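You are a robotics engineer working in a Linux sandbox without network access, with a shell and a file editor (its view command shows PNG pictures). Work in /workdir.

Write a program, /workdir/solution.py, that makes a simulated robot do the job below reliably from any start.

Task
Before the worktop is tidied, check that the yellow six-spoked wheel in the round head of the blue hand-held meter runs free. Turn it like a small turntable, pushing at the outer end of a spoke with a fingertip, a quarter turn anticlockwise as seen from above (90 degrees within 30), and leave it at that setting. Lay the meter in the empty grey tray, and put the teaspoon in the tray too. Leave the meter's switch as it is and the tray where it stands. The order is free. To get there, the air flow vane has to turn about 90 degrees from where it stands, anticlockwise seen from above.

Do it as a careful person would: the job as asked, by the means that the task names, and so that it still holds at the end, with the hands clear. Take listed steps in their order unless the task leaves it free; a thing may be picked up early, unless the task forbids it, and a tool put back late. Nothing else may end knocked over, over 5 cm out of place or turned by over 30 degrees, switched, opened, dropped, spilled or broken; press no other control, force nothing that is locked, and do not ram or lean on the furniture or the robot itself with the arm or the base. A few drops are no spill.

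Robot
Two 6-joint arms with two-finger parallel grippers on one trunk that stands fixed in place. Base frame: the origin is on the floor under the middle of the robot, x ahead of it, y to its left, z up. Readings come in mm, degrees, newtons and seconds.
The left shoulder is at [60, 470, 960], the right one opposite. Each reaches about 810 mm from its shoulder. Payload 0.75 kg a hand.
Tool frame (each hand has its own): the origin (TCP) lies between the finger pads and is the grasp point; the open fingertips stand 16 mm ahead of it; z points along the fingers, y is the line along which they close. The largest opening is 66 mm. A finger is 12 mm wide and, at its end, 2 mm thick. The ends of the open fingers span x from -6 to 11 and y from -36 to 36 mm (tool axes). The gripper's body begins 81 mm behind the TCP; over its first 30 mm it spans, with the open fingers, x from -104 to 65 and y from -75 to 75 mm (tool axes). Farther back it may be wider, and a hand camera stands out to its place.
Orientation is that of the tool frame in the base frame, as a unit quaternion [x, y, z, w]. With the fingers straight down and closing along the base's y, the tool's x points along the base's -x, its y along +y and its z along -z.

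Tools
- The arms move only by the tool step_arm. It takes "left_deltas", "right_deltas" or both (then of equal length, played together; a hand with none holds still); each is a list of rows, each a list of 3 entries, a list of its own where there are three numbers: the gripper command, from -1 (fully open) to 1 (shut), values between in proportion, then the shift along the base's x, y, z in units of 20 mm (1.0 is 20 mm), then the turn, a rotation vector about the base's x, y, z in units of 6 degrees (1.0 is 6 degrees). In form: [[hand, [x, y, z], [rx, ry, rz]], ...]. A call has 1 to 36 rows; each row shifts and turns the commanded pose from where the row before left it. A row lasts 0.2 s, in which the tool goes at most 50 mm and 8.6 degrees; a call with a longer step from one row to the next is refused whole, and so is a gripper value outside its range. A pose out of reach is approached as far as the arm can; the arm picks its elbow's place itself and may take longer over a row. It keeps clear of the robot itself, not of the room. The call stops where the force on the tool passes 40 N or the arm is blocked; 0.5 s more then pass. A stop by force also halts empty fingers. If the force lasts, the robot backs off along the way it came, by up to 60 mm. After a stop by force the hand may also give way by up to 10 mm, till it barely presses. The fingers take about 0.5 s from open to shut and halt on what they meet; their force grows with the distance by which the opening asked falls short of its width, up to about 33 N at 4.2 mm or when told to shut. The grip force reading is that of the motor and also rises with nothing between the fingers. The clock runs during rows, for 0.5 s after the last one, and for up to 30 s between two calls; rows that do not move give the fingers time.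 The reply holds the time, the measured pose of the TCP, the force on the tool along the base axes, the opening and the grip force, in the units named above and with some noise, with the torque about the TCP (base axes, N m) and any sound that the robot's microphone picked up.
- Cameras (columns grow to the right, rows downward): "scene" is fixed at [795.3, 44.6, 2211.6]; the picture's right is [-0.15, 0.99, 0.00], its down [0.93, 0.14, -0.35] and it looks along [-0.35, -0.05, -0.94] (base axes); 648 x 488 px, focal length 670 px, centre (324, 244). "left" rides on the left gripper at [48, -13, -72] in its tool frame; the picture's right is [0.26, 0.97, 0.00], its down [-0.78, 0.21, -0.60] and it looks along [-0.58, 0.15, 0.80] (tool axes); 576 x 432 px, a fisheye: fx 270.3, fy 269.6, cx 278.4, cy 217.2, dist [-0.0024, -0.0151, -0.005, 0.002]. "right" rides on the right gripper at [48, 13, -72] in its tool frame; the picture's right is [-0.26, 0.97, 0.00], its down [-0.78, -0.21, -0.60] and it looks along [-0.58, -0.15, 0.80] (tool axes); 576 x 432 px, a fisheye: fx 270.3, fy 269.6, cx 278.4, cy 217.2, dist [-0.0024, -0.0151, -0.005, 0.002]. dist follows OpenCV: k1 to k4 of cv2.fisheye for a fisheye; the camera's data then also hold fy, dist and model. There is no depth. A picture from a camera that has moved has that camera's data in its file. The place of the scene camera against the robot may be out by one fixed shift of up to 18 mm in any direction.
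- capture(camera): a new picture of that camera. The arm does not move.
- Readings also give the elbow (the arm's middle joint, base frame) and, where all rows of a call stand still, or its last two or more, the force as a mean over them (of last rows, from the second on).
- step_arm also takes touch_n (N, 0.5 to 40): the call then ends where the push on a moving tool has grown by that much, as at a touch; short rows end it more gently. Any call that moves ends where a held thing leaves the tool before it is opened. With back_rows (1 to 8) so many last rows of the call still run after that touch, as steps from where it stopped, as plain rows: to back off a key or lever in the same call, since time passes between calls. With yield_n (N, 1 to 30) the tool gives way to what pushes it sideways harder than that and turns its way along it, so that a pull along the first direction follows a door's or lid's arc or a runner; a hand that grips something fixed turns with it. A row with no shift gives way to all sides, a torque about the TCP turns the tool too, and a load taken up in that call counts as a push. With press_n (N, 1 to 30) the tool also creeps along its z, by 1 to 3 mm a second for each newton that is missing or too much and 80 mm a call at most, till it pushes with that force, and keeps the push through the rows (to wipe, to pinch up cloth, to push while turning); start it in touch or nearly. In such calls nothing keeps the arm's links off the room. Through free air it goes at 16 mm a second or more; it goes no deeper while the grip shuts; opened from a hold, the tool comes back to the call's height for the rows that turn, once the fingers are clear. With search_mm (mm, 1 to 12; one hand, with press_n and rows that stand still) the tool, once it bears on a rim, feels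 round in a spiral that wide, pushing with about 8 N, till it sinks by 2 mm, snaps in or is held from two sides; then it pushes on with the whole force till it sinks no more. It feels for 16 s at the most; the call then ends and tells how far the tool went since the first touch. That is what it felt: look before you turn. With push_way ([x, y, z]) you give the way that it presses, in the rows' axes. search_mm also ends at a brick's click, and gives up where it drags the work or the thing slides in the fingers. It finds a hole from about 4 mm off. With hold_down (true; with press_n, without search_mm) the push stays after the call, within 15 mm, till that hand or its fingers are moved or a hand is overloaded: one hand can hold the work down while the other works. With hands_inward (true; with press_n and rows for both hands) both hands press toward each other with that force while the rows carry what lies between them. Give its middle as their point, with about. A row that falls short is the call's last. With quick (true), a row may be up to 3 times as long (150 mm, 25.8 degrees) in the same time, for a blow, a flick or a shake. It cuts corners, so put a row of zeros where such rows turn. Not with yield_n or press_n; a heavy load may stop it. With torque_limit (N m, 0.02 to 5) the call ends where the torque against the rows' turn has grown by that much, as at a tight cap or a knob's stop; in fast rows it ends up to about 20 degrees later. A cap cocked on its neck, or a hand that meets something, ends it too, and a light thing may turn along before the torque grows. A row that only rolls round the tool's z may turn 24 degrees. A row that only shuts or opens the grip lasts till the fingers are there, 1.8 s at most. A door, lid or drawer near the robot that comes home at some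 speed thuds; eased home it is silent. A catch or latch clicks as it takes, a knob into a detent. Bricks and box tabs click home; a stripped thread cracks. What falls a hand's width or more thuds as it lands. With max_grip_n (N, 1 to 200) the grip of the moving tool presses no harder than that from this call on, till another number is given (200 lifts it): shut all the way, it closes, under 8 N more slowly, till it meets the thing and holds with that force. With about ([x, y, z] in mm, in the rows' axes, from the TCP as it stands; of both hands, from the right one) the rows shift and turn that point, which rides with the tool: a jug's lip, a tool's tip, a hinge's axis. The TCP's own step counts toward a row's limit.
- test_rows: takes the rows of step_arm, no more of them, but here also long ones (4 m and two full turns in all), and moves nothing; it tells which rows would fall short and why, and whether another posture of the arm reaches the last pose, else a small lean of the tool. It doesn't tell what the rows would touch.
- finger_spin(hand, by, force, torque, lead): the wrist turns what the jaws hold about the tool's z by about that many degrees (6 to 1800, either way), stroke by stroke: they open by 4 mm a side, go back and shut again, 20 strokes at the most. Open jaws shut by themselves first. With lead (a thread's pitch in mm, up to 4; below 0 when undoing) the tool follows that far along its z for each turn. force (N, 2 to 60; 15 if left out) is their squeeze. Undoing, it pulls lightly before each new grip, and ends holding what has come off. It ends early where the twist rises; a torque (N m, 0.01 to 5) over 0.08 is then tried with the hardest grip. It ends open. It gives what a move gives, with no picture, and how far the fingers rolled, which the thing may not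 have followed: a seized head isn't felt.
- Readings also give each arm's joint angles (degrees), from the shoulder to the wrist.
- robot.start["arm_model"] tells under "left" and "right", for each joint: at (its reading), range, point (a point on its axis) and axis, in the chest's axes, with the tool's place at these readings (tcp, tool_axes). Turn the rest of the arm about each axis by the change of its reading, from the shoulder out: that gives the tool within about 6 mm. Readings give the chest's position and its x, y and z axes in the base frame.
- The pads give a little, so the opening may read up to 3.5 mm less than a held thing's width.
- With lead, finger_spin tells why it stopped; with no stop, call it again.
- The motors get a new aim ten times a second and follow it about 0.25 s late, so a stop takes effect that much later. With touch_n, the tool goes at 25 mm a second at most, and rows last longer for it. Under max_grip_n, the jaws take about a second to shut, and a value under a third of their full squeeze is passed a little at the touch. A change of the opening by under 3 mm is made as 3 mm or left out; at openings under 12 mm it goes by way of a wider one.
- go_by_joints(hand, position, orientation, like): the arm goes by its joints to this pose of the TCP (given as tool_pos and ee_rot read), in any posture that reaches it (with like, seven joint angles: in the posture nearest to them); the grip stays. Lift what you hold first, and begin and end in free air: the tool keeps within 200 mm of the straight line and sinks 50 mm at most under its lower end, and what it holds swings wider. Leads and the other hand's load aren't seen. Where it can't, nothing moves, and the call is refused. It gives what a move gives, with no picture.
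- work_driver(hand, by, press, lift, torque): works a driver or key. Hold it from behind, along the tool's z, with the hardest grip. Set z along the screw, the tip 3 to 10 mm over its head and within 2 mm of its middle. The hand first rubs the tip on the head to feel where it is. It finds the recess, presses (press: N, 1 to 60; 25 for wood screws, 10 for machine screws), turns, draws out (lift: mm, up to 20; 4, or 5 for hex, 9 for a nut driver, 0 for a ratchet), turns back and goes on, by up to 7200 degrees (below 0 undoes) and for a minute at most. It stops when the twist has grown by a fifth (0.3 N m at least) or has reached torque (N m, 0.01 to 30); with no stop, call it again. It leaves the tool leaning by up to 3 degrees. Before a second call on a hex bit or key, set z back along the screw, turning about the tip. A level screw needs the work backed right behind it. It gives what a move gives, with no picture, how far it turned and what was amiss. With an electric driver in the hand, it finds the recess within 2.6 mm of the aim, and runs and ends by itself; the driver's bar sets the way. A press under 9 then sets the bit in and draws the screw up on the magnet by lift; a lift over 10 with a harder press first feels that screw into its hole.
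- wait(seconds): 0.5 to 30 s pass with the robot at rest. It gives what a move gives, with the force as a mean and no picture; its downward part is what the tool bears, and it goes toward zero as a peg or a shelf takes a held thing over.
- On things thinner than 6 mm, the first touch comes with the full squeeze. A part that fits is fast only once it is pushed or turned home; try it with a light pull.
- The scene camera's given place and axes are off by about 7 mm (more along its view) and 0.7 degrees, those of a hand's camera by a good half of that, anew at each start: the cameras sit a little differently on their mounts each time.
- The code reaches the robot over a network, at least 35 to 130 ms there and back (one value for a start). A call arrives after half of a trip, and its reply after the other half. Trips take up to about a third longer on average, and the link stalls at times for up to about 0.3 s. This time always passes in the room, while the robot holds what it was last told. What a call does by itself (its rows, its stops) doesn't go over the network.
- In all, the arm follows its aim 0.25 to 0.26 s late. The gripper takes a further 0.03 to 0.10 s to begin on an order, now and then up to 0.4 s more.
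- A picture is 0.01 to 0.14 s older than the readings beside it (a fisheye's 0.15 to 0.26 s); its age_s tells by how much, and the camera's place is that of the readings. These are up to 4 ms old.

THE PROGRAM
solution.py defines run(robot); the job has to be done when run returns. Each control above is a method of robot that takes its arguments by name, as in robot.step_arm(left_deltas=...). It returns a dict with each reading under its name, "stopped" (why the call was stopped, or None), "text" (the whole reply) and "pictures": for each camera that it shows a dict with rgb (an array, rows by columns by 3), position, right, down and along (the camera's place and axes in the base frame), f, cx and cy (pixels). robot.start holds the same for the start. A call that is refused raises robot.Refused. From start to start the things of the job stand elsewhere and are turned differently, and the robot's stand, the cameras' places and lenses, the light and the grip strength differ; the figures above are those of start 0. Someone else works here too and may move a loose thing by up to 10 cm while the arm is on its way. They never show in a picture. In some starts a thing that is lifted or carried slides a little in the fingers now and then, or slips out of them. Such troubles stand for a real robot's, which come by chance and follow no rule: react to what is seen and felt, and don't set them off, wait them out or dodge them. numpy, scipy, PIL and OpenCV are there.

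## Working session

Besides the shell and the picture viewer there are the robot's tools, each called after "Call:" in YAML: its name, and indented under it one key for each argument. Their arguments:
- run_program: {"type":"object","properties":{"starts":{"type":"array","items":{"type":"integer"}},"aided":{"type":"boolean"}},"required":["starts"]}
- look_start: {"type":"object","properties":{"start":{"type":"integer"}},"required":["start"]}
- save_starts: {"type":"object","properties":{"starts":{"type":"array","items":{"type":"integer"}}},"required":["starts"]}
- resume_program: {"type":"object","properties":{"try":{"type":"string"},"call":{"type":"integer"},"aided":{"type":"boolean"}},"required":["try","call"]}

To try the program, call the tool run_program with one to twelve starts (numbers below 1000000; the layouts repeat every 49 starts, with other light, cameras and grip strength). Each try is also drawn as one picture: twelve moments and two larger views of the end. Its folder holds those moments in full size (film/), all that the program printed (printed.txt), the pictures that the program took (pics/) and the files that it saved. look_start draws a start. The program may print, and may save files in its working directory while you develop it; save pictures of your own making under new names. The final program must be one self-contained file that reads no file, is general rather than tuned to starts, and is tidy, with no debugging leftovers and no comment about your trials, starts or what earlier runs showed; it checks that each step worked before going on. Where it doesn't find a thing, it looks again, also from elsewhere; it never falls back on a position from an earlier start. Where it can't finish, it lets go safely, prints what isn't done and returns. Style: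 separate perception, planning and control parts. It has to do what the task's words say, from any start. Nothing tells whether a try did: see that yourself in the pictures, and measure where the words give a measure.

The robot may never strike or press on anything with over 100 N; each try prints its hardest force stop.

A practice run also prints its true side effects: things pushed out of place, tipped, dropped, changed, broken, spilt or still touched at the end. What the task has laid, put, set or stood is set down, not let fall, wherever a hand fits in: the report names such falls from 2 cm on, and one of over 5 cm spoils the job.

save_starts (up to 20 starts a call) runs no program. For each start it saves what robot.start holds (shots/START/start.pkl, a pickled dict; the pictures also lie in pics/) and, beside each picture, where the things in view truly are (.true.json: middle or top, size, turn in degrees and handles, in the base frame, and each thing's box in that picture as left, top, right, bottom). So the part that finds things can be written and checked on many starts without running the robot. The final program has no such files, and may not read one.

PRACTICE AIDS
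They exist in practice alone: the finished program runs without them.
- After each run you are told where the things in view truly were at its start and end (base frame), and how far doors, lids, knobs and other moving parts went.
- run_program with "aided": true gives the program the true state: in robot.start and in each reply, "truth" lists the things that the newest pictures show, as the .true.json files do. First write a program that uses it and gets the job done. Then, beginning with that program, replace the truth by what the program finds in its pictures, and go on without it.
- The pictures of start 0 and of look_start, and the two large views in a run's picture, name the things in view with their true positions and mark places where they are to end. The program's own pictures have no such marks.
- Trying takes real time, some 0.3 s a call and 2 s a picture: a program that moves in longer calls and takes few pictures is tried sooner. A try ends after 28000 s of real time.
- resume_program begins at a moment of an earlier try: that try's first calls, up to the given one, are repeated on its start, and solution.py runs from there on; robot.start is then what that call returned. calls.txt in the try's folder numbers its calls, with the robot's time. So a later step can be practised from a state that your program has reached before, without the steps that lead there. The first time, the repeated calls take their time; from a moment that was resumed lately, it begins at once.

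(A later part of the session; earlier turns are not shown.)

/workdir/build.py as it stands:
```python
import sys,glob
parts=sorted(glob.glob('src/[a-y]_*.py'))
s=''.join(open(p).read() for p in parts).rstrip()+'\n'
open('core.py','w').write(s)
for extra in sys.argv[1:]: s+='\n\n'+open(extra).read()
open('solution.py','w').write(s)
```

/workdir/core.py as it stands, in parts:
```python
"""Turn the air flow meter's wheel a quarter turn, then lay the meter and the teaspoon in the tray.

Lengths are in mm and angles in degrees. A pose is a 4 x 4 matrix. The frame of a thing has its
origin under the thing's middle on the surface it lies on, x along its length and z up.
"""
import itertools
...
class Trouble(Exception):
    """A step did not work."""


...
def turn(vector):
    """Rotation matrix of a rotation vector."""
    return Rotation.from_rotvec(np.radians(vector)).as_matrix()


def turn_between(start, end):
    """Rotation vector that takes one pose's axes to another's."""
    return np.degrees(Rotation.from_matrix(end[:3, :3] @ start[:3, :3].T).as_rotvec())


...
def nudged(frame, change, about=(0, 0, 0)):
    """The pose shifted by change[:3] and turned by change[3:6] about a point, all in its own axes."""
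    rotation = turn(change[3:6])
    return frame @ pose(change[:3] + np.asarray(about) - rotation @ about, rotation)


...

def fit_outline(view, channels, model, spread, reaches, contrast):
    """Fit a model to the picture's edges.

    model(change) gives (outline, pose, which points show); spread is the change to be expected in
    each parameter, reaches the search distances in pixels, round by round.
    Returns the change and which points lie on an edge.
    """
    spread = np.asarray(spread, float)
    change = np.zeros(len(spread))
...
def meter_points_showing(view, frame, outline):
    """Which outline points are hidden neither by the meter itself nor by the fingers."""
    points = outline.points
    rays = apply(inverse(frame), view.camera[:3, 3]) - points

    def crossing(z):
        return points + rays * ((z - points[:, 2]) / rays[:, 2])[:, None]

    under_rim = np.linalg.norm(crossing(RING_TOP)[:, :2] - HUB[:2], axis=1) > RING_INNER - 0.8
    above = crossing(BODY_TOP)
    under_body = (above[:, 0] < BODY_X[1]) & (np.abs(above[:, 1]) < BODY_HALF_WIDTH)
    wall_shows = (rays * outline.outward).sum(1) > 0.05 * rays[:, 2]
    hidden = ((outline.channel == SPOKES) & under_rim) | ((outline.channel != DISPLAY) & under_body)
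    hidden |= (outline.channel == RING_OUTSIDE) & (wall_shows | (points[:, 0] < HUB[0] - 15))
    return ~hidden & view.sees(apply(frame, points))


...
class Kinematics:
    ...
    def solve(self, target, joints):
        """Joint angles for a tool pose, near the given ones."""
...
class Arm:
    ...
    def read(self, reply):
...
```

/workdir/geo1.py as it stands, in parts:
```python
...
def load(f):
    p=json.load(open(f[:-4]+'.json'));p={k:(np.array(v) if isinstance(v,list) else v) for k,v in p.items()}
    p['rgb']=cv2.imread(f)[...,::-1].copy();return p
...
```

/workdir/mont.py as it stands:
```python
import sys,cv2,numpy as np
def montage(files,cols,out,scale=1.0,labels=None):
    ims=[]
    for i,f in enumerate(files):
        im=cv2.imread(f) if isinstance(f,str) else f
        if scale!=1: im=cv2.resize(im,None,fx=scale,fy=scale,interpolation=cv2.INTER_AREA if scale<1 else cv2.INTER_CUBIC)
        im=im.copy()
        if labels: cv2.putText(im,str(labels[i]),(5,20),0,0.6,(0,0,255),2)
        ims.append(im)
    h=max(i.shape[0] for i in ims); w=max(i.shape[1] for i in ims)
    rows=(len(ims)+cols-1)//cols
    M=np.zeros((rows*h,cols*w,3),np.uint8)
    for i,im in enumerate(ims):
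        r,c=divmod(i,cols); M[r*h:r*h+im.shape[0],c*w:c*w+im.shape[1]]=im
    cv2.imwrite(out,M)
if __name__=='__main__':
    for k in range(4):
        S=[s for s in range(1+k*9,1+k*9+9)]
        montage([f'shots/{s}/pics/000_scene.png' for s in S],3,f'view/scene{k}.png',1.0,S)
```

View /workdir/view/a.png

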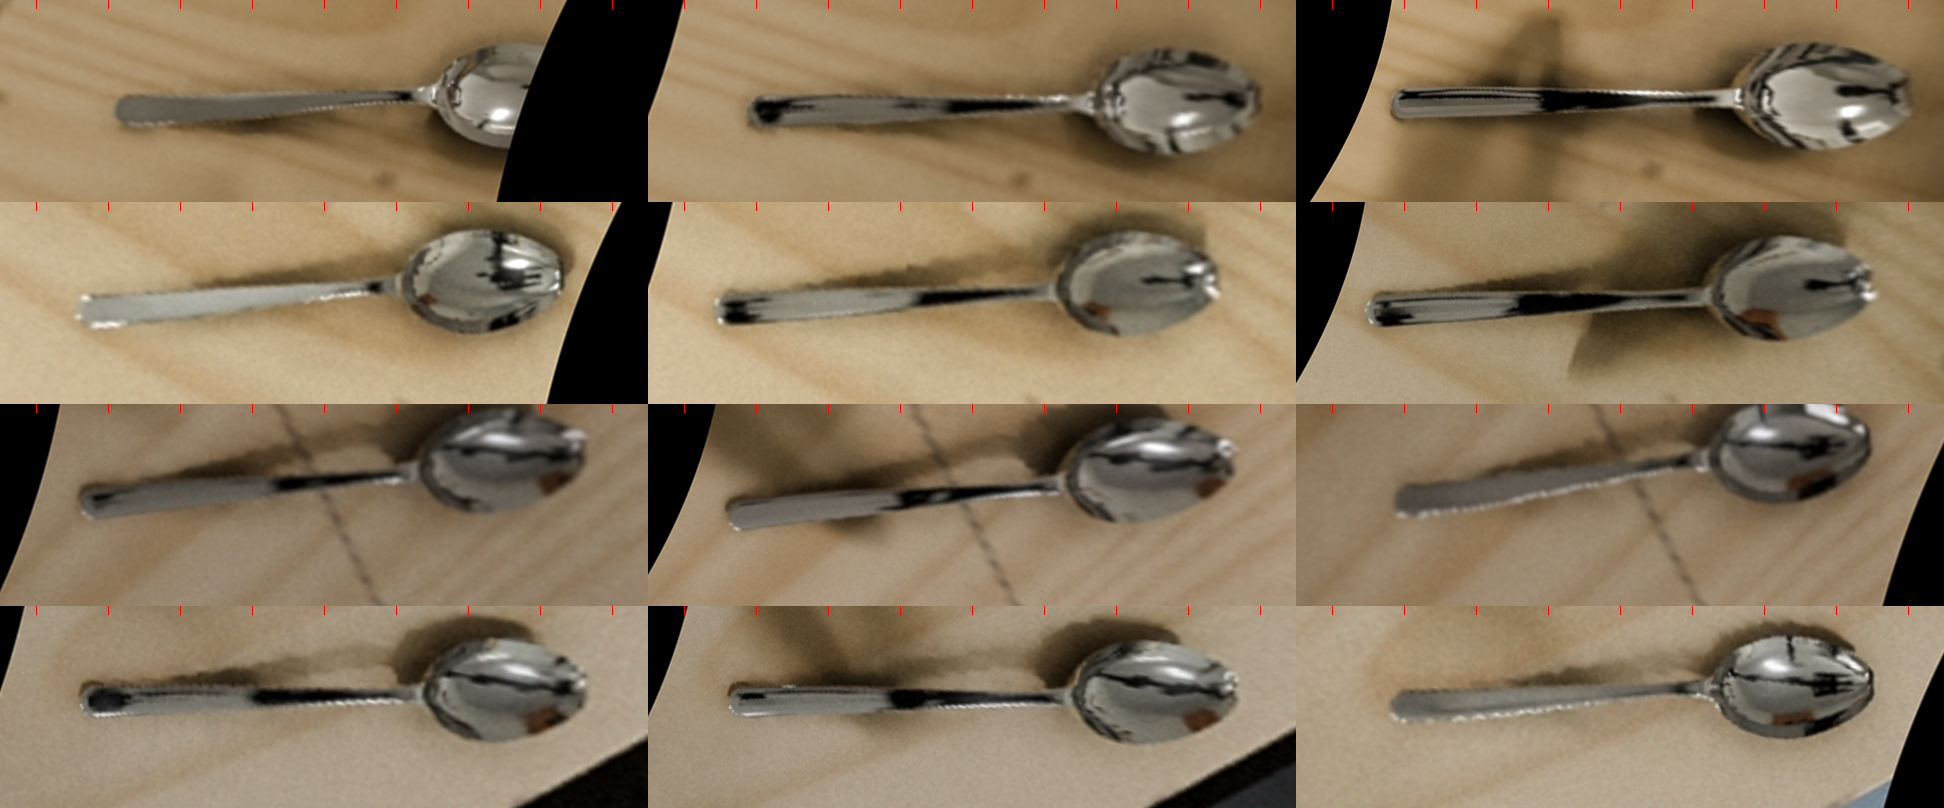

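View /workdir/view/b.png

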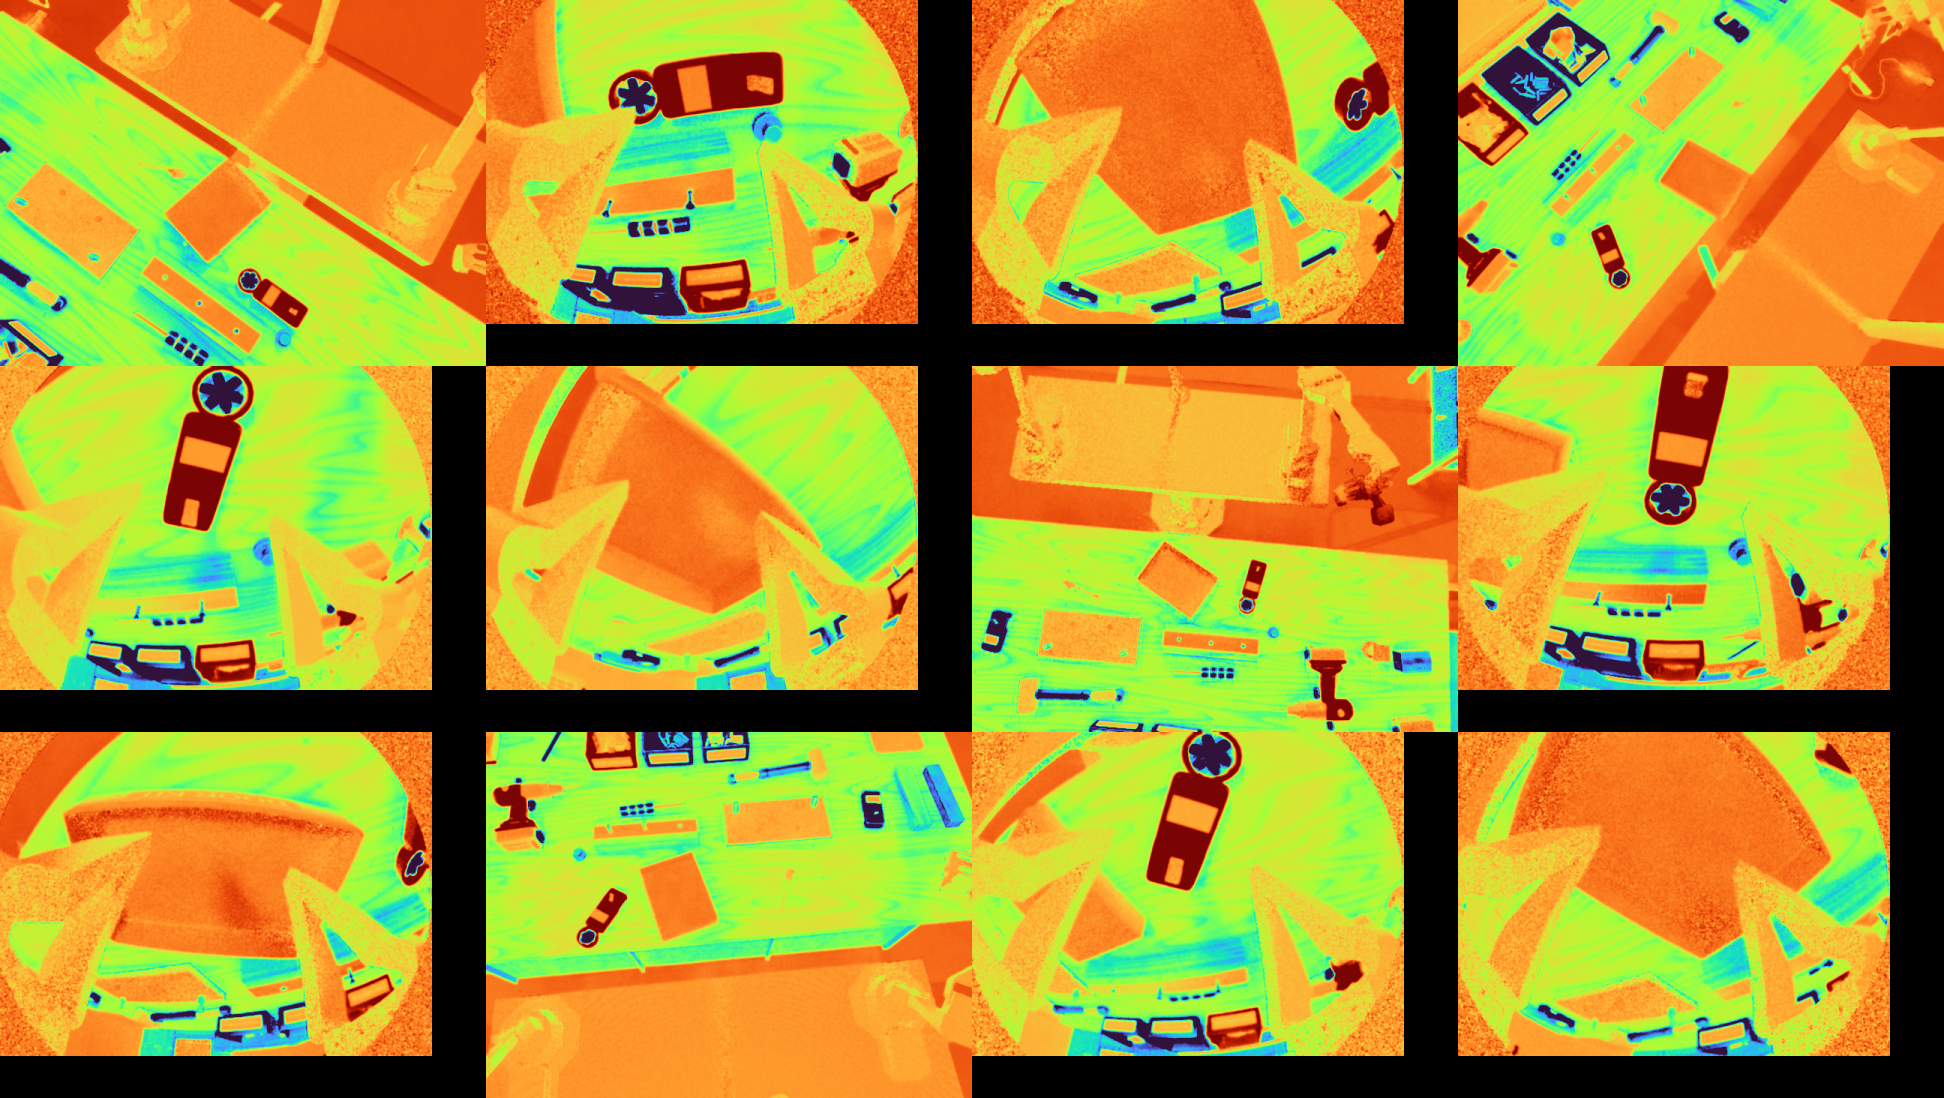

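```bash
cd /workdir && mkdir -p old && cp -r src old/src1 && cp core.py old/core1.py && cat > src/a_head.py <<'E'
"""Turn the air flow meter's wheel a quarter turn, then lay the meter and the teaspoon in the tray.

Lengths are in mm and angles in degrees. A pose is a 4 x 4 matrix, or a stack of them. The frame of
a thing has its origin under the thing's middle on the surface it lies on, x along its length, z up.
"""
import itertools
from collections import namedtuple
from functools import cached_property

import cv2
import numpy as np
from scipy.ndimage import map_coordinates
from scipy.spatial.transform import Rotation

# ======================================================================================
# Shapes and sizes
# ======================================================================================

WORKTOP_Z = 915.0
WORK_X, WORK_Y = (200.0, 760.0), (-680.0, 680.0)
WHEEL_TURN, WHEEL_TOLERANCE = 90.0, 30.0

# A thing is made of boxes (x from, x to, y from, y to, top). The meter's x points to its round
# head, the spoon's to its bowl.
Shape = namedtuple("Shape", "name boxes")
BODY, HEAD, SWITCH = (-89, 33, -27, 27, 28), (33, 89, -28, 28, 19.6), (-72, -46, -9, 9, 52)
METER = Shape("meter", (BODY, HEAD, SWITCH))
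SPOON = Shape("teaspoon", ((-70, 25, -4.5, 4.5, 14), (25, 70, -14.5, 14.5, 12)))
TRAY = Shape("tray", ((-110, 110, 75, 80, 40), (-110, 110, -80, -75, 40),
                      (105, 110, -80, 80, 40), (-110, -105, -80, 80, 40)))
TRAY_OUTSIDE, TRAY_INSIDE, TRAY_TOP, TRAY_FLOOR = np.array([110.0, 80.0]), np.array([105.0, 75.0]), 40.0, 3.0

DISPLAY_X, DISPLAY_HALF_WIDTH = (-13.6, 12.6), 21.5
HUB = np.array([61.0, 0.0, 10.6])
RING_INNER, RING_OUTER, RING_TOP = 23.7, 27.8, 19.6
SPOKE_LENGTH, SPOKE_HALF_WIDTH, SPOKE_PITCH = 20.1, 3.65, 60.0
BOWL, BOWL_HALF = np.array([47.5, 0.0, 8.0]), np.array([22.5, 14.5, 0.0])

# Hand, in the tool frame. A finger is a wedge that ends in a thin edge along x.
FULL_OPENING = 66.0
TIP_Z, TIP_X, TIP_INSET = 16.0, (-0.7, 8.7), 0.6
CAMERA_MOUNT = {
    "left": ([48.2, -12.9, -71.6], [0.256, 0.9667, 0.0], [-0.577, 0.153, 0.8023]),
    "right": ([48.3, 12.9, -71.8], [-0.256, 0.9667, 0.0], [-0.577, -0.153, 0.8023]),
}


class Trouble(Exception):
    """A step did not work."""


# ======================================================================================
# Geometry
# ======================================================================================

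def pose(position=(0, 0, 0), rotation=np.eye(3)):
    position = np.asarray(position, float)
    result = np.zeros(np.broadcast_shapes(position.shape[:-1], rotation.shape[:-2]) + (4, 4))
    result[..., :3, :3], result[..., :3, 3], result[..., 3, 3] = rotation, position, 1
    return result


def turn(vector):
    """Rotation matrix of a rotation vector."""
    return Rotation.from_rotvec(np.radians(vector)).as_matrix()


def turn_between(start, end):
    """Rotation vector that takes one pose's axes to another's."""
    return np.degrees(Rotation.from_matrix(end[:3, :3] @ start[:3, :3].T).as_rotvec())


def flat_pose(x, y, yaw, z=WORKTOP_Z):
    return pose(np.stack(np.broadcast_arrays(x, y, z), -1), turn(np.multiply.outer(yaw, [0, 0, 1])))


def yaw_of(frame):
    return np.degrees(np.arctan2(frame[..., 1, 0], frame[..., 0, 0]))


def tilt_of(frame):
    return np.degrees(np.arccos(np.clip(frame[..., 2, 2], -1, 1)))


def apply(frame, points):
    """Points of a frame in the frame outside it; a stack of frames gives a stack of point sets."""
    points = np.asarray(points, float)
    shift = frame[..., None, :3, 3] if frame.ndim > 2 and points.ndim > 1 else frame[..., :3, 3]
    return points @ np.swapaxes(frame[..., :3, :3], -1, -2) + shift


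def inverse(frame):
    return np.linalg.inv(frame)


def raised(frame, height):
    return pose([0, 0, height]) @ frame


def nudged(frame, change, about=(0, 0, 0)):
    """The pose shifted by change[:3] and turned by change[3:6] about a point, all in its own axes."""
    rotation = turn(change[..., 3:6])
    return frame @ pose(change[..., :3] + np.asarray(about) - rotation @ about, rotation)


def distance(first, second):
    return np.linalg.norm(first[..., :3, 3] - second[..., :3, 3], axis=-1)


def heading(angle):
    angle = np.radians(angle)
    return np.stack([np.cos(angle), np.sin(angle), np.zeros_like(angle)], -1)


def wrap(angle, period=360.0):
    return (angle + period / 2) % period - period / 2


def unit(vectors):
    return vectors / np.maximum(np.linalg.norm(vectors, axis=-1, keepdims=True), 1e-9)


def ramp(values, zero, one):
    return np.clip((values - zero) / (one - zero), 0, 1)


def grid(*axes):
    return np.array(list(itertools.product(*axes)), float)


def border(x0, x1, y0, y1, heights, spacing):
    """Points round a rectangle, at each of the heights."""
    xs, ys = (np.linspace(low, high, int(np.ceil((high - low) / spacing)) + 1) for low, high in ((x0, x1), (y0, y1)))
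    return np.r_[grid(xs, (y0, y1), heights), grid((x0, x1), ys, heights)]


def footprint(shape):
    return np.concatenate([border(*box[:4], [0], 14) for box in shape.boxes])


def finger_corners(height, opening, sign):
    """Corners of a finger's cross-section at a height above its tip, those on its back first."""
    pad = opening / 2 - TIP_INSET
    xs = TIP_X[0] - 0.36 * height, TIP_X[1] + 0.22 * height + 0.5 * max(height - 45, 0)
    ys = pad + 1.5 + 0.35 * min(height, 50), pad + 0.05 * height
    return np.array([[x, sign * y, TIP_Z - height] for y in ys for x in xs])


E
cat > src/b_view.py <<'E'
# ======================================================================================
# Perception
# ======================================================================================

class View:
    """A picture with its camera's pose, and the part of it that nothing known hides."""

    def __init__(self, picture, camera=None):
        if camera is None:
            axes = np.array([picture["right"], picture["down"], picture["along"]]).T
            camera = pose(picture["position"], Rotation.from_matrix(axes).as_matrix())
        self.picture, self.camera = picture, camera
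        self.fisheye = picture.get("model") == "fisheye"
        self.focal = np.array([picture["f"], picture.get("fy", picture["f"])])
        self.centre = np.array([picture["cx"], picture["cy"]])
        self.rgb = cv2.GaussianBlur(np.asarray(picture["rgb"], np.float32), (0, 0), 0.7)
        rows, columns = self.rgb.shape[:2]
        self.free = np.zeros((rows, columns), np.uint8)
        self.free[4:-4, 4:-4] = 1
        if self.fisheye:
            self.free &= cv2.circle(np.zeros_like(self.free), (columns // 2, rows // 2), int(0.478 * columns), 1, -1)

    def project(self, points):
        local = apply(inverse(self.camera), points)
        if not self.fisheye:
            return self.centre + self.focal * local[..., :2] / local[..., 2:]
        radius = np.maximum(np.hypot(local[..., 0], local[..., 1]), 1e-9)
        angle = np.minimum(np.arctan2(radius, local[..., 2]), 1.5)
        bent = angle * np.polyval([*self.picture["dist"][::-1], 1.0], angle ** 2)
        return self.centre + self.focal * local[..., :2] * (bent / radius)[..., None]

    def scale(self, point):
        """Pixels to a millimetre at a point."""
        return self.focal[0] / np.linalg.norm(point - self.camera[:3, 3])

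    def hide(self, points):
        """Leave out the part of the picture that a convex body with these corners covers."""
        hull = cv2.convexHull(self.project(points).round().astype(np.int32))
        cv2.polylines(cv2.fillConvexPoly(self.free, hull, 0), [hull], True, 0, 5)

    def hide_fingers(self, tool, opening):
        for sign, height in itertools.product((1, -1), range(0, 80, 10)):
            self.hide(apply(tool, np.r_[finger_corners(height, opening, sign),
                                        finger_corners(height + 10, opening, sign)]))

    def hide_thing(self, shape, frame):
        for box in shape.boxes:
            self.hide(apply(frame, border(*box[:4], (0, box[4]), 20)))

    def at(self, image, points):
        """An image's values where these points appear."""
        pixels = np.clip(self.project(points) + 0.5, 0, np.array(image.shape[1::-1]) - 1).astype(int)
        return image[pixels[..., 1], pixels[..., 0]]

    def sees(self, points):
        return self.at(self.free, points) > 0

    @cached_property
    def wood(self):
        """The worktop's colour in this picture."""
        red, green, blue = self.rgb.transpose(2, 0, 1)
        warmth = (red - blue) / (red + blue + 8)
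        wooden = (warmth > 0.1) & (warmth < 0.45) & (green > 50)
        return np.median(self.rgb[wooden], 0) if wooden.sum() > 500 else np.array([150.0, 124.0, 90.0])

    @cached_property
    def tint(self):
        """Blueness beside the worktop: wood is near 0, grey near 0.5, blue over 1, yellow under -1."""
        logs = np.log((self.rgb + 6) / (self.wood + 6))
        return logs[..., 2] - logs[..., 0]

    @cached_property
    def shade(self):
        """Brightness beside the worktop's."""
        return self.rgb[..., 1] / self.wood[1]

    @cached_property
    def woodiness(self):
        return ramp(self.tint, 0.34, 0.18) * ramp(self.tint, -0.8, -0.5)


class Pattern:
    """What a thing looks like: for each of its parts, points and an image that should be 1 there.
    The first part lies round the anchor."""

    def __init__(self, view, anchor, parts):
        self.view, self.anchor = view, np.asarray(anchor, float)
        self.parts = [(points, np.where(view.free, image, 0.5).astype(np.float32)) for points, image in parts]

    def likeness(self, frames, parts=None):
        return np.prod([self.view.at(image, apply(frames, points)).mean(-1)
                        for points, image in self.parts[:parts]], axis=0)

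    def refine(self, guess, spread):
        """The best pose near a guess and its likeness. spread is how far off the guess may be, in
        shifts along and turns about its own axes."""
        random, spread = np.random.default_rng(0), np.asarray(spread, float)
        changes = random.uniform(-1, 1, (4000, 6))
        for _ in range(7):
            frames = nudged(guess, changes * spread)
            scores = self.likeness(frames)
            order = np.argsort(-scores * np.exp(-0.03 * (changes ** 2).sum(1)))
            best = changes[order[:40]]
            changes = np.r_[best, random.multivariate_normal(best.mean(0), 1.5 * np.cov(best.T) + 1e-4 * np.eye(6), 700)]
        return frames[order[0]], scores[order[0]]

    def search(self, spacing, avoid=()):
        """The best pose on the worktop, away from the places to avoid, and its likeness."""
        spots = grid(np.arange(*WORK_X, spacing), np.arange(*WORK_Y, spacing), [WORKTOP_Z])
        spots = spots[self.view.sees(spots) & (self.view.scale_at(spots) > 0.3)]
        spots = spots[np.argsort(-self.likeness(pose(spots - self.anchor * [1, 1, 0]), 1))[:3000]]
        frames = (pose(spots)[:, None] @ flat_pose(0, 0, np.arange(0, 360, 6.0), 0)).reshape(-1, 4, 4)
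        frames = frames @ pose(-self.anchor * [1, 1, 0])
        scores = np.concatenate([self.likeness(some) for some in np.array_split(frames, 30)])
        found = [(None, 0.0)]
        for place in avoid:
            scores[distance(frames, place) < 30] = 0
        for _ in range(3 if len(frames) else 0):
            frame = frames[scores.argmax()]
            scores[distance(frames, frame) < 40] = 0
            found.append(self.refine(frame, [spacing, spacing, 10, 0, 0, 6]))
        return max(found, key=lambda result: result[1])


def meter_pattern(view):
    blue, yellow = ramp(view.tint, 0.75, 1.05), ramp(view.tint, -0.4, -0.8)
    angles = np.arange(0, 360, 20.0)
    wheel = HUB + np.concatenate([radius * heading(angles + radius) for radius in (4, 9, 13)])
    body = np.r_[grid((-82, -70, -58, -46, -34, -18, 17, 28), (-21, -15, 15, 21), [BODY[4]]),
                 HUB * [1, 1, 0] + [0, 0, RING_TOP] + 25.7 * heading(angles)]
    around = np.r_[border(-95, 95, -33, 33, (0, 24), 24), grid((-9, 0, 8), (-17, -6, 6, 17), [BODY[4]])]
    return Pattern(view, HUB, [(wheel, yellow), (body, blue), (around, 1 - blue)])


def tray_pattern(view):
    (x, y), heights = TRAY_OUTSIDE, (0, TRAY_TOP)
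    grey = ramp(view.shade, 0.27, 0.42) * ramp(view.shade, 1.25, 1.0) * (1 - view.woodiness)
    floor = np.concatenate([radius * heading(np.arange(0, 360, 30.0)) for radius in (25, 60)])
    return Pattern(view, (0, 0, 0), [(floor, 0.4 + 0.6 * grey),
                                     (border(4 - x, x - 4, 4 - y, y - 4, heights, 30), 1 - view.woodiness),
                                     (border(-x - 5, x + 5, -y - 5, y + 5, heights, 30), view.woodiness)])


def spoon_pattern(view, near):
    """Polished steel lacks the wood's colour; on grey it is lighter or darker than the ground."""
    window = 2 * int(np.clip(30 * view.scale(near), 8, 60)) + 1
    ground = cv2.medianBlur(view.rgb.astype(np.uint8), window).astype(np.float32)
    colour, ground_colour = view.rgb[..., 0] - view.rgb[..., 2], ground[..., 0] - ground[..., 2]
    on_wood = ground_colour > 0.1 * (ground[..., 0] + ground[..., 2] + 20)
    contrast = np.abs(np.log((view.rgb[..., 1] + 15) / (ground[..., 1] + 15)))
    steel = np.where(on_wood, ramp(colour / np.maximum(ground_colour, 1), 0.85, 0.45), ramp(contrast, 0.1, 0.3))
    steel = steel * ramp(np.abs(view.tint), 1.1, 0.8)
    angles, xs = np.arange(0, 360, 20.0), np.linspace(-67, 20, 16)
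    bowl = BOWL + np.concatenate([share * BOWL_HALF * heading(angles) for share in (0.4, 0.85)])
    middle = np.c_[xs, 0 * xs, np.interp(xs, (-70, 0, 25), (2, 11, 10))]
    width = np.outer(np.interp(xs, (-40, 10), (4.2, 2.1)), (0, 1, 0))
    handle = np.r_[middle - 0.5 * width, middle + 0.5 * width]
    around = np.r_[middle + width + (0, 4, 0), middle - width - (0, 4, 0), grid((-75, -80), (-2, 2), [2]),
                   BOWL + (BOWL_HALF + (4, 4, 0)) * heading(np.arange(-150, 151, 20.0))]
    return Pattern(view, BOWL, [(bowl, steel), (handle, steel), (around, 1 - steel)])


class Outline:
    """Points on a thing's edges, each with the edge's direction, its outward side and the
    index of the picture channel that drops across it."""

    def __init__(self):
        self.points, self.tangents, self.outward = np.empty((3, 0, 3))
        self.channel = np.empty(0, int)

    def add(self, points, tangents, outward, channel):
        self.points = np.r_[self.points, points]
        self.tangents = np.r_[self.tangents, np.broadcast_to(tangents, points.shape)]
        self.outward = np.r_[self.outward, np.broadcast_to(outward, points.shape)]
        self.channel = np.r_[self.channel, np.full(len(points), channel)]

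    def add_line(self, start, end, outward, channel, count):
        start, end = np.asarray(start, float), np.asarray(end, float)
        shares = np.linspace(0.12, 0.88, count)[:, None]
        self.add(start + shares * (end - start), unit(end - start), outward, channel)

    def in_picture(self, view, frame):
        """Pixels of the points, and the outward normals of the edges there."""
        pixels = view.project(apply(frame, self.points))
        along = view.project(apply(frame, self.points + 0.1 * self.tangents)) - pixels
        normals = unit(along[:, ::-1] * [1, -1])
        outward = view.project(apply(frame, self.points + 0.1 * self.outward)) - pixels
        return pixels, normals * np.where((normals * outward).sum(1) < 0, -1, 1)[:, None]

    def profiles(self, channels, pixels):
        """Channel values at pixels, which are indexed by the outline's points first."""
        values = np.zeros(pixels.shape[:-1])
        for index in np.unique(self.channel):
            chosen = pixels[self.channel == index]
            values[self.channel == index] = map_coordinates(channels[index], [chosen[..., 1], chosen[..., 0]],
                                                            order=1, mode="nearest")
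        return values


def fit_outline(view, channels, model, spread, reaches, contrast):
    """Fit a model to the picture's edges.

    model(change) gives (outline, pose); model.showing is not needed here.
    """
E
python - <<'E'
s=open('/workdir/src/b_view.py').read()
s=s[:s.index('def fit_outline')]
s=s.replace('''        return self.focal[0] / np.linalg.norm(point - self.camera[:3, 3])''','''        return self.focal[0] / np.linalg.norm(point - self.camera[:3, 3], axis=-1)''').replace('scale_at','scale')
s+='''def fit_outline(view, channels, model, showing, spread, reaches, contrast):
    """Fit a model to the picture's edges.

    model(change) gives an outline and its pose, showing(outline, pose) the points that are in sight.
    spread is the change to be expected in each parameter, reaches are the search distances in
    pixels, round by round. Returns the change and which points lie on an edge.
    """
    spread = np.asarray(spread, float)
    change = np.zeros(len(spread))

    def pixels_at(values):
        outline, frame = model(values)
        return view.project(apply(frame, outline.points))

    for reach in reaches:
        outline, frame = model(change)
        pixels, normals = outline.in_picture(view, frame)
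        offsets = np.arange(-reach - 0.75, reach + 0.76, 0.25)
        values = outline.profiles(channels, pixels[:, None] + offsets[:, None] * normals[:, None])
        drops, offsets = values[:, :-6] - values[:, 6:], offsets[3:-3]
        best = (drops * (1 - 0.4 * (offsets / reach) ** 2)).argmax(1)
        near = np.abs(offsets - offsets[best, None]) <= 1.5
        peak = np.where(near, drops, 0).max(1)
        weights = np.where(near, np.maximum(drops - 0.7 * peak[:, None], 0), 0)
        misses = (weights * offsets).sum(1) / np.maximum(weights.sum(1), 1e-9)
        found = showing(outline, frame) & (peak > contrast) & (np.abs(misses) < reach - 0.25)
        slopes = np.stack([((pixels_at(change + 0.01 * step) - pixels) * normals).sum(1) / 0.01
                           for step in np.eye(len(spread))], 1)
        step, noise = np.zeros(len(spread)), max(0.5, reach / 4)
        for _ in range(6):
            trust = found / (noise ** 2 + (misses - slopes @ step) ** 2)
            step = np.linalg.solve(slopes.T @ (slopes * trust[:, None]) + np.diag(spread ** -2),
                                   slopes.T @ (trust * misses) - change / spread ** 2)
        change = change + step
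    return change, found & (np.abs(misses - slopes @ step) < 1.0)


def edge_scores(view, channels, outline, frames, showing, limit):
    """How well the outline lies on edges at each of several nearby poses."""
    _, normals = outline.in_picture(view, frames[len(frames) // 2])
    pixels = view.project(apply(frames, outline.points)).swapaxes(0, 1)
    drops = (outline.profiles(channels, pixels - 2 * normals[:, None])
             - outline.profiles(channels, pixels + 2 * normals[:, None]))
    return np.clip(drops[showing], -limit, limit).mean(0) / limit


def nominal_mount(side):
    position, right, along = (np.array(vector) for vector in CAMERA_MOUNT[side])
    return pose(position, Rotation.from_matrix(np.c_[right, np.cross(along, right), along]).as_matrix())


def measure_mount(picture, side):
    """The hand camera's pose in the tool frame, from the outline of the open fingers.
    Also returns the share of that outline that was found."""
    outline = Outline()
    heights = np.linspace(1.5, 24, 14)[:, None]
    for sign in (1, -1):
        pad = sign * (FULL_OPENING / 2 - TIP_INSET)
        for corner, slope, outward in (([TIP_X[1], sign * 35.3, TIP_Z], [0.21, sign * 0.42, -1], [1, 0, 0]),
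                                       ([TIP_X[0], pad, TIP_Z], [-0.35, sign * 0.1, -1], [-1, -sign, 0])):
            outline.add(corner + heights * slope, slope, outward, 0)
        outline.add_line([TIP_X[0] + 1, pad, TIP_Z], [TIP_X[1] - 1, pad, TIP_Z], [0, -sign, 1], 0, 7)
    view = View(picture, nominal_mount(side))
    darkness = -view.rgb.max(2)
    everywhere = np.ones(len(outline.points), bool)
    frames = pose(grid(np.arange(-9, 9.1, 0.75), np.arange(-7.5, 7.6, 0.75), np.arange(-10, 10.1, 2)))
    start = frames[edge_scores(view, [-np.log(25 - darkness)], outline, frames, everywhere, 0.6).argmax()]
    eye = view.camera[:3, 3]
    change, found = fit_outline(view, [darkness], lambda values: (outline, nudged(start, values, eye)),
                                lambda *_: everywhere, [3, 3, 3, 0.15, 0.15, 0.15], (5, 3, 2, 2), 12)
    return inverse(nudged(start, change, eye)) @ view.camera, found.mean()


'''
open('/workdir/src/b_view.py','w').write(s)
E
cat > src/c_meter.py <<'E'
DISPLAY, SPOKES, RING_INSIDE, RING_OUTSIDE = range(4)


def meter_outline(wheel):
    outline = Outline()
    (x0, x1), half, z = DISPLAY_X, DISPLAY_HALF_WIDTH, BODY[4] + 0.3
    for x, sign in ((x0, -1), (x1, 1)):
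        outline.add_line([x, -half, z], [x, half, z], [sign, 0, 0], DISPLAY, 12)
        outline.add_line([x0, sign * half, z], [x1, sign * half, z], [0, sign, 0], DISPLAY, 8)
    for angle in wheel + np.arange(0, 360, SPOKE_PITCH):
        along, across = heading(angle), heading(angle + 90)
        end, half = HUB + SPOKE_LENGTH * along, SPOKE_HALF_WIDTH * across
        for sign in (1, -1):
            outline.add_line(HUB + 8.5 * along + sign * half, end + sign * half, sign * across, SPOKES, 5)
        outline.add_line(end - 0.8 * half, end + 0.8 * half, along, SPOKES, 3)
    angles = np.arange(0, 360, 7.5)
    middle = np.r_[HUB[:2], RING_TOP]
    outline.add(middle + RING_INNER * heading(angles), heading(angles + 90), -heading(angles), RING_INSIDE)
    outline.add(middle + RING_OUTER * heading(angles), heading(angles + 90), heading(angles), RING_OUTSIDE)
    return outline


class MeterFit:
    """The meter's pose and its wheel's angle (known up to a spoke pitch), fitted to the edges near
    a guess. spread is how far off the guess may be in shift, tilt and yaw."""

    def __init__(self, view, guess, spread):
        self.view = view
        red, green, blue = view.rgb.transpose(2, 0, 1)
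        self.channels = [red, (red + green) / 2 - 0.5 * blue, blue, blue - red]
        shift, tilt, yaw = spread
        start, wheel = self.search(guess, shift)
        first = float(np.clip(3 * view.scale(apply(start, HUB)), 3, 7))

        def model(change):
            return meter_outline(wheel + change[6]), nudged(start, change, HUB)

        change, found = fit_outline(view, self.channels, model, self.showing, [shift] * 3 + [tilt, tilt, yaw, 8],
                                    (first, first, 4, 3, 2, 2), 8)
        outline, self.pose = model(change)
        self.wheel = wheel + change[6]
        self.found = np.bincount(outline.channel[found], minlength=4)
        self.share = found.sum() / max(self.showing(outline, self.pose).sum(), 1)
        self.wheel_seen = self.share > 0.55 and self.found[SPOKES] >= 14
        self.body_seen = self.share > 0.55 and self.found[DISPLAY] >= 14

    def showing(self, outline, frame):
        """Which outline points are hidden neither by the meter itself nor by the fingers."""
        points = outline.points
        rays = apply(inverse(frame), self.view.camera[:3, 3]) - points

        def crossing(z):
            return points + rays * ((z - points[:, 2]) / rays[:, 2])[:, None]

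        under_rim = np.linalg.norm(crossing(RING_TOP)[:, :2] - HUB[:2], axis=1) > RING_INNER - 0.8
        above = crossing(BODY[4])
        under_body = (above[:, 0] < BODY[1]) & (np.abs(above[:, 1]) < BODY[3])
        wall_shows = (rays * outline.outward).sum(1) > 0.05 * rays[:, 2]
        hidden = ((outline.channel == SPOKES) & under_rim) | ((outline.channel != DISPLAY) & under_body)
        hidden |= (outline.channel == RING_OUTSIDE) & (wall_shows | (points[:, 0] < HUB[0] - 15))
        return ~hidden & self.view.sees(apply(frame, points))

    def search(self, guess, shift):
        """The best shift of the guess and the best angle of the wheel."""
        steps = np.linspace(-1.5 * shift, 1.5 * shift, 11)
        frames = guess @ pose(grid(steps, steps, [-shift, 0, shift]))
        best = (-np.inf, guess, 0.0)
        for angle in np.arange(0, SPOKE_PITCH, 7.5):
            outline = meter_outline(angle)
            showing = self.showing(outline, guess)
            if showing.any():
                scores = edge_scores(self.view, self.channels, outline, frames, showing, 40)
                if scores.max() > best[0]:
                    best = (scores.max(), frames[scores.argmax()], angle)
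        return best[1:]


class TrayFit:
    """The tray's pose, fitted to its outline against the worktop near a guess."""

    def __init__(self, view, guess):
        outline = Outline()
        eye = apply(inverse(guess), view.camera[:3, 3])
        corners = np.r_[TRAY_OUTSIDE, 0] * np.array([[1, -1, 0], [1, 1, 0], [-1, 1, 0], [-1, -1, 0]])
        for index, outward in enumerate(heading(np.arange(0, 360, 90.0))):
            height = [0, 0, 0 if (eye - corners[index]) @ outward > 0 else TRAY_TOP]
            outline.add_line(corners[index] + height, corners[(index + 1) % 4] + height, outward, 0, 24)

        def showing(_, frame):
            return view.sees(apply(frame, outline.points))

        channel = 100 * cv2.GaussianBlur(np.clip(view.tint, -0.15, 0.5), (0, 0), 0.8)
        change, found = fit_outline(view, [channel], lambda values: (outline, nudged(guess, values)), showing,
                                    [6, 6, 5, 1.5, 1.5, 3], (10, 7, 4, 3, 2), 5)
        self.pose = nudged(guess, change)
        self.found = found.reshape(4, -1).sum(1)
        self.share = found.sum() / max(showing(outline, self.pose).sum(), 1)
        self.seen = self.share > 0.4 and self.found[::2].max() >= 4 and self.found[1::2].max() >= 4


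E
python build.py && cat > p1.py <<'E'
import pickle,json,time,sys
from core import *
from multiprocessing import Pool
np.set_printoptions(precision=1,suppress=True,linewidth=170)
def truth(s):
    T={}
    for c in ['scene','left','right']:
        for t in json.load(open(f'shots/{s}/pics/000_{c}.true.json'))['things']:
            if 'top' not in t:T.setdefault(t['name'],t)
    return T
def poses(T):
    f=lambda n,d:flat_pose(*T[n]['centre'][:2],T[n]['yaw']+d)
    return {'meter':f('air flow meter',90),'tray':f('door kit tray',0),'spoon':f('teaspoon',0)}
def one(a):
    tag,pic,T=a;P=poses(T);v=View(pic);o=str(tag);t0=time.time()
    for n,pat,sp,per in (('meter',meter_pattern(v),5,360),('tray',tray_pattern(v),10,180),('spoon',spoon_pattern(v,np.array([420,0,915])),4,360)):
        F,sc=pat.search(sp);_,sc2=pat.search(sp,[F]+[F@pose(d) for d in grid((-40,0,40),(-25,0,25),[0])])
        o+=' | %s %.2f (%.2f) %s %.0f'%(n[0],sc,sc2,(F[:3,3]-P[n][:3,3]).round().astype(int),wrap(yaw_of(F)-yaw_of(P[n]),per))
    return o+' %.1fs'%(time.time()-t0)
if __name__=='__main__':
    A=[]
    for s in [1,7,14,17,25,32]:
        e=pickle.load(open(f'runs/009_start{s}/log.pkl','rb'))[0];A.append(('p%d'%s,e[1],e[6]))
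    for s in range(38): A.append((s,pickle.load(open(f'shots/{s}/start.pkl','rb'))['pictures']['scene'],truth(s)))
    for r in Pool().map(one,A):print(r)
E
nproc; OMP_NUM_THREADS=1 OPENBLAS_NUM_THREADS=1 python p1.py
```

```text
2
p1 | m 0.84 (0.22) [  1 -15  -5] 1 | t 0.69 (0.37) [  0 -16  -6] -0 | s 0.78 (0.60) [  3 -16   1] -0 9.5s
p7 | m 0.81 (0.31) [-22 -15  -4] 1 | t 0.68 (0.39) [-24  -8   0] 1 | s 0.79 (0.75) [ 38 335  -1] -113 9.6s
p14 | m 0.84 (0.29) [-1 -1 -5] 0 | t 0.45 (0.41) [9 9 0] 0 | s 0.56 (0.49) [-233 -440    2] -141 10.5s
p17 | m 0.78 (0.24) [-17  18  -6] -1 | t 0.74 (0.52) [-21  16  -1] -1 | s 0.96 (0.68) [-26  12  -4] -1 9.8s
p25 | m 0.70 (0.27) [ 3  1 -1] 0 | t 0.88 (0.51) [ 5 -4  1] 0 | s 0.87 (0.50) [ 2 -8  4] 1 9.7s
p32 | m 0.86 (0.36) [ 2 12  0] 1 | t 0.76 (0.58) [-3 13  1] 0 | s 0.71 (0.71) [-46 377   1] -143 9.9s
0 | m 0.64 (0.25) [18  4 -4] -1 | t 0.67 (0.41) [13  9 -5] 0 | s 0.73 (0.59) [19 11 -1] 1 9.5s
1 | m 0.88 (0.31) [  1 -15  -5] 2 | t 0.69 (0.37) [  2 -16  -4] -0 | s 0.77 (0.63) [  3 -15   1] -0 9.6s
2 | m 0.80 (0.30) [ -1 -15  -1] 2 | t 0.71 (0.41) [-11  -9   3] -1 | s 0.97 (0.60) [-10  -7  -1] -1 9.7s
3 | m 0.77 (0.28) [-6 -5 -5] 0 | t 0.54 (0.35) [-7  1  6] 0 | s 0.85 (0.69) [-4  1 -4] 1 9.4s
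4 | m 0.93 (0.35) [ 8 -1 -4] -0 | t 0.68 (0.52) [ 7  0 -2] 1 | s 0.99 (0.76) [7 4 1] -0 9.0s
5 | m 0.73 (0.22) [-5 -9 -3] 2 | t 0.62 (0.44) [-5 -4 -8] 1 | s 0.84 (0.66) [-3 -2 -8] -1 9.2s
6 | m 0.84 (0.34) [-2 -2 -2] 0 | t 0.64 (0.39) [ 0 -2 -5] 0 | s 0.86 (0.70) [ 1 -2 -7] 0 9.2s
7 | m 0.80 (0.30) [-22 -15  -4] 1 | t 0.68 (0.38) [-23  -8   1] 1 | s 0.79 (0.65) [ 38 335  -1] -113 9.1s
8 | m 0.49 (0.17) [  8 -11  -5] 0 | t 0.78 (0.41) [  3 -10 -11] -0 | s 0.91 (0.65) [ 6 -3 -1] 1 9.5s
9 | m 0.24 (0.16) [19  3 -4] 1 | t 0.66 (0.45) [27  3 -4] 0 | s 0.83 (0.52) [29  5 -2] 1 9.0s
10 | m 0.82 (0.29) [ 4 -1 -4] -0 | t 0.58 (0.37) [ 6 -1 -4] -1 | s 0.86 (0.52) [ 6 -1  3] -1 9.4s
11 | m 0.92 (0.33) [-1  6 -5] 0 | t 0.87 (0.46) [-1  9 -9] 0 | s 0.91 (0.61) [ 1 13 -4] 2 9.3s
12 | m 0.68 (0.17) [ 8 -6 -1] 0 | t 0.65 (0.43) [  8  -6 -10] -0 | s 0.65 (0.59) [11 -8 -1] -0 9.6s
13 | m 0.97 (0.44) [-12  21  -2] 1 | t 0.51 (0.43) [-13   4  -2] 1 | s 0.97 (0.68) [-11  21   1] -1 9.2s
14 | m 0.84 (0.29) [-1 -1 -8] -0 | t 0.39 (0.39) [ 7 -1  5] -1 | s 0.55 (0.53) [-118  435   -1] -99 9.5s
15 | m 0.68 (0.21) [-3 15 -2] 0 | t 0.61 (0.35) [-3 10  1] 0 | s 0.80 (0.56) [ 0  9 -6] 0 9.3s
16 | m 0.29 (0.24) [-15  19  -4] 0 | t 0.74 (0.42) [-19  20  -5] 0 | s 0.81 (0.52) [-15  20  -2] -1 9.4s
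17 | m 0.75 (0.20) [-17  17  -4] -1 | t 0.78 (0.54) [-22  16   1] -1 | s 0.88 (0.64) [-26  12  -3] -1 9.3s
18 | m 0.62 (0.22) [-4  0 -1] -0 | t 0.67 (0.40) [-4  2 -2] 1 | s 0.96 (0.81) [-1  1  0] -0 9.6s
19 | m 0.91 (0.37) [ 9 -2  1] -1 | t 0.82 (0.51) [ 6  0 -3] -1 | s 0.98 (0.57) [9 3 2] -1 9.2s
20 | m 0.86 (0.31) [ 11 -12  -3] 1 | t 0.64 (0.39) [13 -9 -6] 1 | s 0.91 (0.60) [ 19 -10  -2] 1 9.0s
21 | m 0.86 (0.35) [  1 -17   0] 1 | t 0.77 (0.40) [  1 -17   3] -0 | s 0.89 (0.74) [  1 -17  -1] 1 10.0s
22 | m 0.82 (0.33) [-16  12  -4] -2 | t 0.66 (0.40) [-12  23  -7] -0 | s 0.91 (0.65) [-14  24  -7] -1 10.2s
23 | m 0.79 (0.25) [  3 -14  -3] -1 | t 0.55 (0.38) [ -1 -17   2] -1 | s 0.93 (0.67) [ -2 -24  -2] 0 10.1s
24 | m 0.94 (0.36) [-3  7 -1] -2 | t 0.75 (0.45) [-9  7  3] -1 | s 0.92 (0.61) [-10   6  -1] -0 9.4s
25 | m 0.71 (0.26) [3 2 0] 0 | t 0.89 (0.51) [ 4 -4  0] 0 | s 0.86 (0.51) [ 2 -8  1] 1 9.3s
26 | m 0.86 (0.32) [ -4 -10  -4] 0 | t 0.85 (0.43) [-2 -9 -2] 0 | s 0.99 (0.71) [ -3 -10  -1] 1 10.0s
27 | m 0.79 (0.24) [-8 10 -5] -1 | t 0.82 (0.45) [-10  13  -4] -0 | s 0.81 (0.65) [-13  14  -1] -2 10.0s
28 | m 0.60 (0.24) [ 2 19 -3] 1 | t 0.64 (0.45) [-1 16 -9] 0 | s 0.69 (0.68) [-269  555    6] 1 9.8s
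29 | m 0.92 (0.35) [ -8 -13  -2] -2 | t 0.82 (0.42) [ -9 -12   1] -0 | s 0.99 (0.66) [-10 -13   1] -0 10.7s
30 | m 0.93 (0.37) [ 2 -9  3] 1 | t 0.87 (0.42) [-3 -4 -5] -1 | s 0.79 (0.67) [-6 -9 -2] 0 10.1s
31 | m 0.85 (0.26) [  5 -10  -1] -1 | t 0.70 (0.42) [  7 -12  -7] 1 | s 0.78 (0.71) [  6 -11  -2] -1 10.3s
32 | m 0.85 (0.38) [ 1 11  2] -0 | t 0.76 (0.58) [-2 13  0] 0 | s 0.72 (0.71) [ 7 18 -1] 0 9.9s
33 | m 0.87 (0.32) [ 5 11 -2] 0 | t 0.83 (0.46) [ 3 14 -3] -0 | s 0.93 (0.69) [-1  9 -3] -0 9.9s
34 | m 0.76 (0.26) [ 7 -1 -3] -1 | t 0.41 (0.33) [29 -7  1] -1 | s 0.77 (0.70) [8 1 2] 0 9.7s
35 | m 0.92 (0.36) [15  7 -2] -0 | t 0.82 (0.55) [11  8  0] -1 | s 0.82 (0.65) [10  7 -4] 0 9.6s
36 | m 0.89 (0.35) [ 14 -17   1] 0 | t 0.63 (0.44) [14 -8 -3] 2 | s 0.97 (0.65) [ 13 -11  -5] 1 10.3s
37 | m 0.68 (0.22) [  7 -11  -3] 1 | t 0.65 (0.37) [ 0 -5  2] 0 | s 0.79 (0.54) [ 4 -6 -2] 0 10.0s
```

```bash
cd /workdir && cat > p2.py <<'E'
from p1 import *
from mont import *
out=[]
for s in (14,34,13,32):
    pic=pickle.load(open(f'shots/{s}/start.pkl','rb'))['pictures']['scene'];v=View(pic);P=poses(truth(s))
    pat=tray_pattern(v);F,sc=pat.search(10);F2,sc2=pat.search(10,[F]+[F@pose(d) for d in grid((-40,0,40),(-25,0,25),[0])])
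    for G in (F,F2): print(s,G[:3,3],[round(float(v.at(i,apply(G,p)).mean()),2) for p,i in pat.parts],'tint',np.median(v.at(v.tint,apply(G,pat.parts[0][0]))),'shade',np.median(v.at(v.shade,apply(G,pat.parts[0][0]))))
    c=v.project(P['tray'][:3,3]).astype(int);x0,y0=np.clip(c-[190,110],0,[648-380,488-220])
    sp=spoon_pattern(v,np.array([420,0,915]))
    for im in (pic['rgb'][...,::-1],cv2.cvtColor((v.woodiness*255).astype(np.uint8),8),cv2.cvtColor((sp.parts[0][1]*255).astype(np.uint8),8)):
        out.append(im[y0:y0+220,x0:x0+380])
montage(out,3,'view/a.png',1.5)
E
python p2.py
```

```text
14 [401.3 -30.9 919.7] [0.95, 0.76, 0.55] tint 0.5332336 shade 0.4464571
14 [224.1 358.6 912.6] [0.97, 0.84, 0.48] tint 0.49302876 shade 0.5103389
34 [ 377.  -156.6  915.9] [0.88, 0.68, 0.69] tint 0.40110666 shade 0.58470285
34 [ 389.2 -102.8  913.2] [0.86, 0.54, 0.71] tint 0.3981744 shade 0.58643246
13 [382.7 -99.9 913.3] [0.94, 0.92, 0.59] tint 0.5421672 shade 0.5063193
13 [396.6 -32.3 919.4] [0.86, 0.71, 0.7] tint 0.54494 shade 0.42358065
32 [387.5  92.2 914.9] [0.99, 0.83, 0.92] tint 0.5129312 shade 0.531026
32 [446.8 108.5 907.5] [1.0, 0.69, 0.84] tint 0.5127381 shade 0.55183536
```

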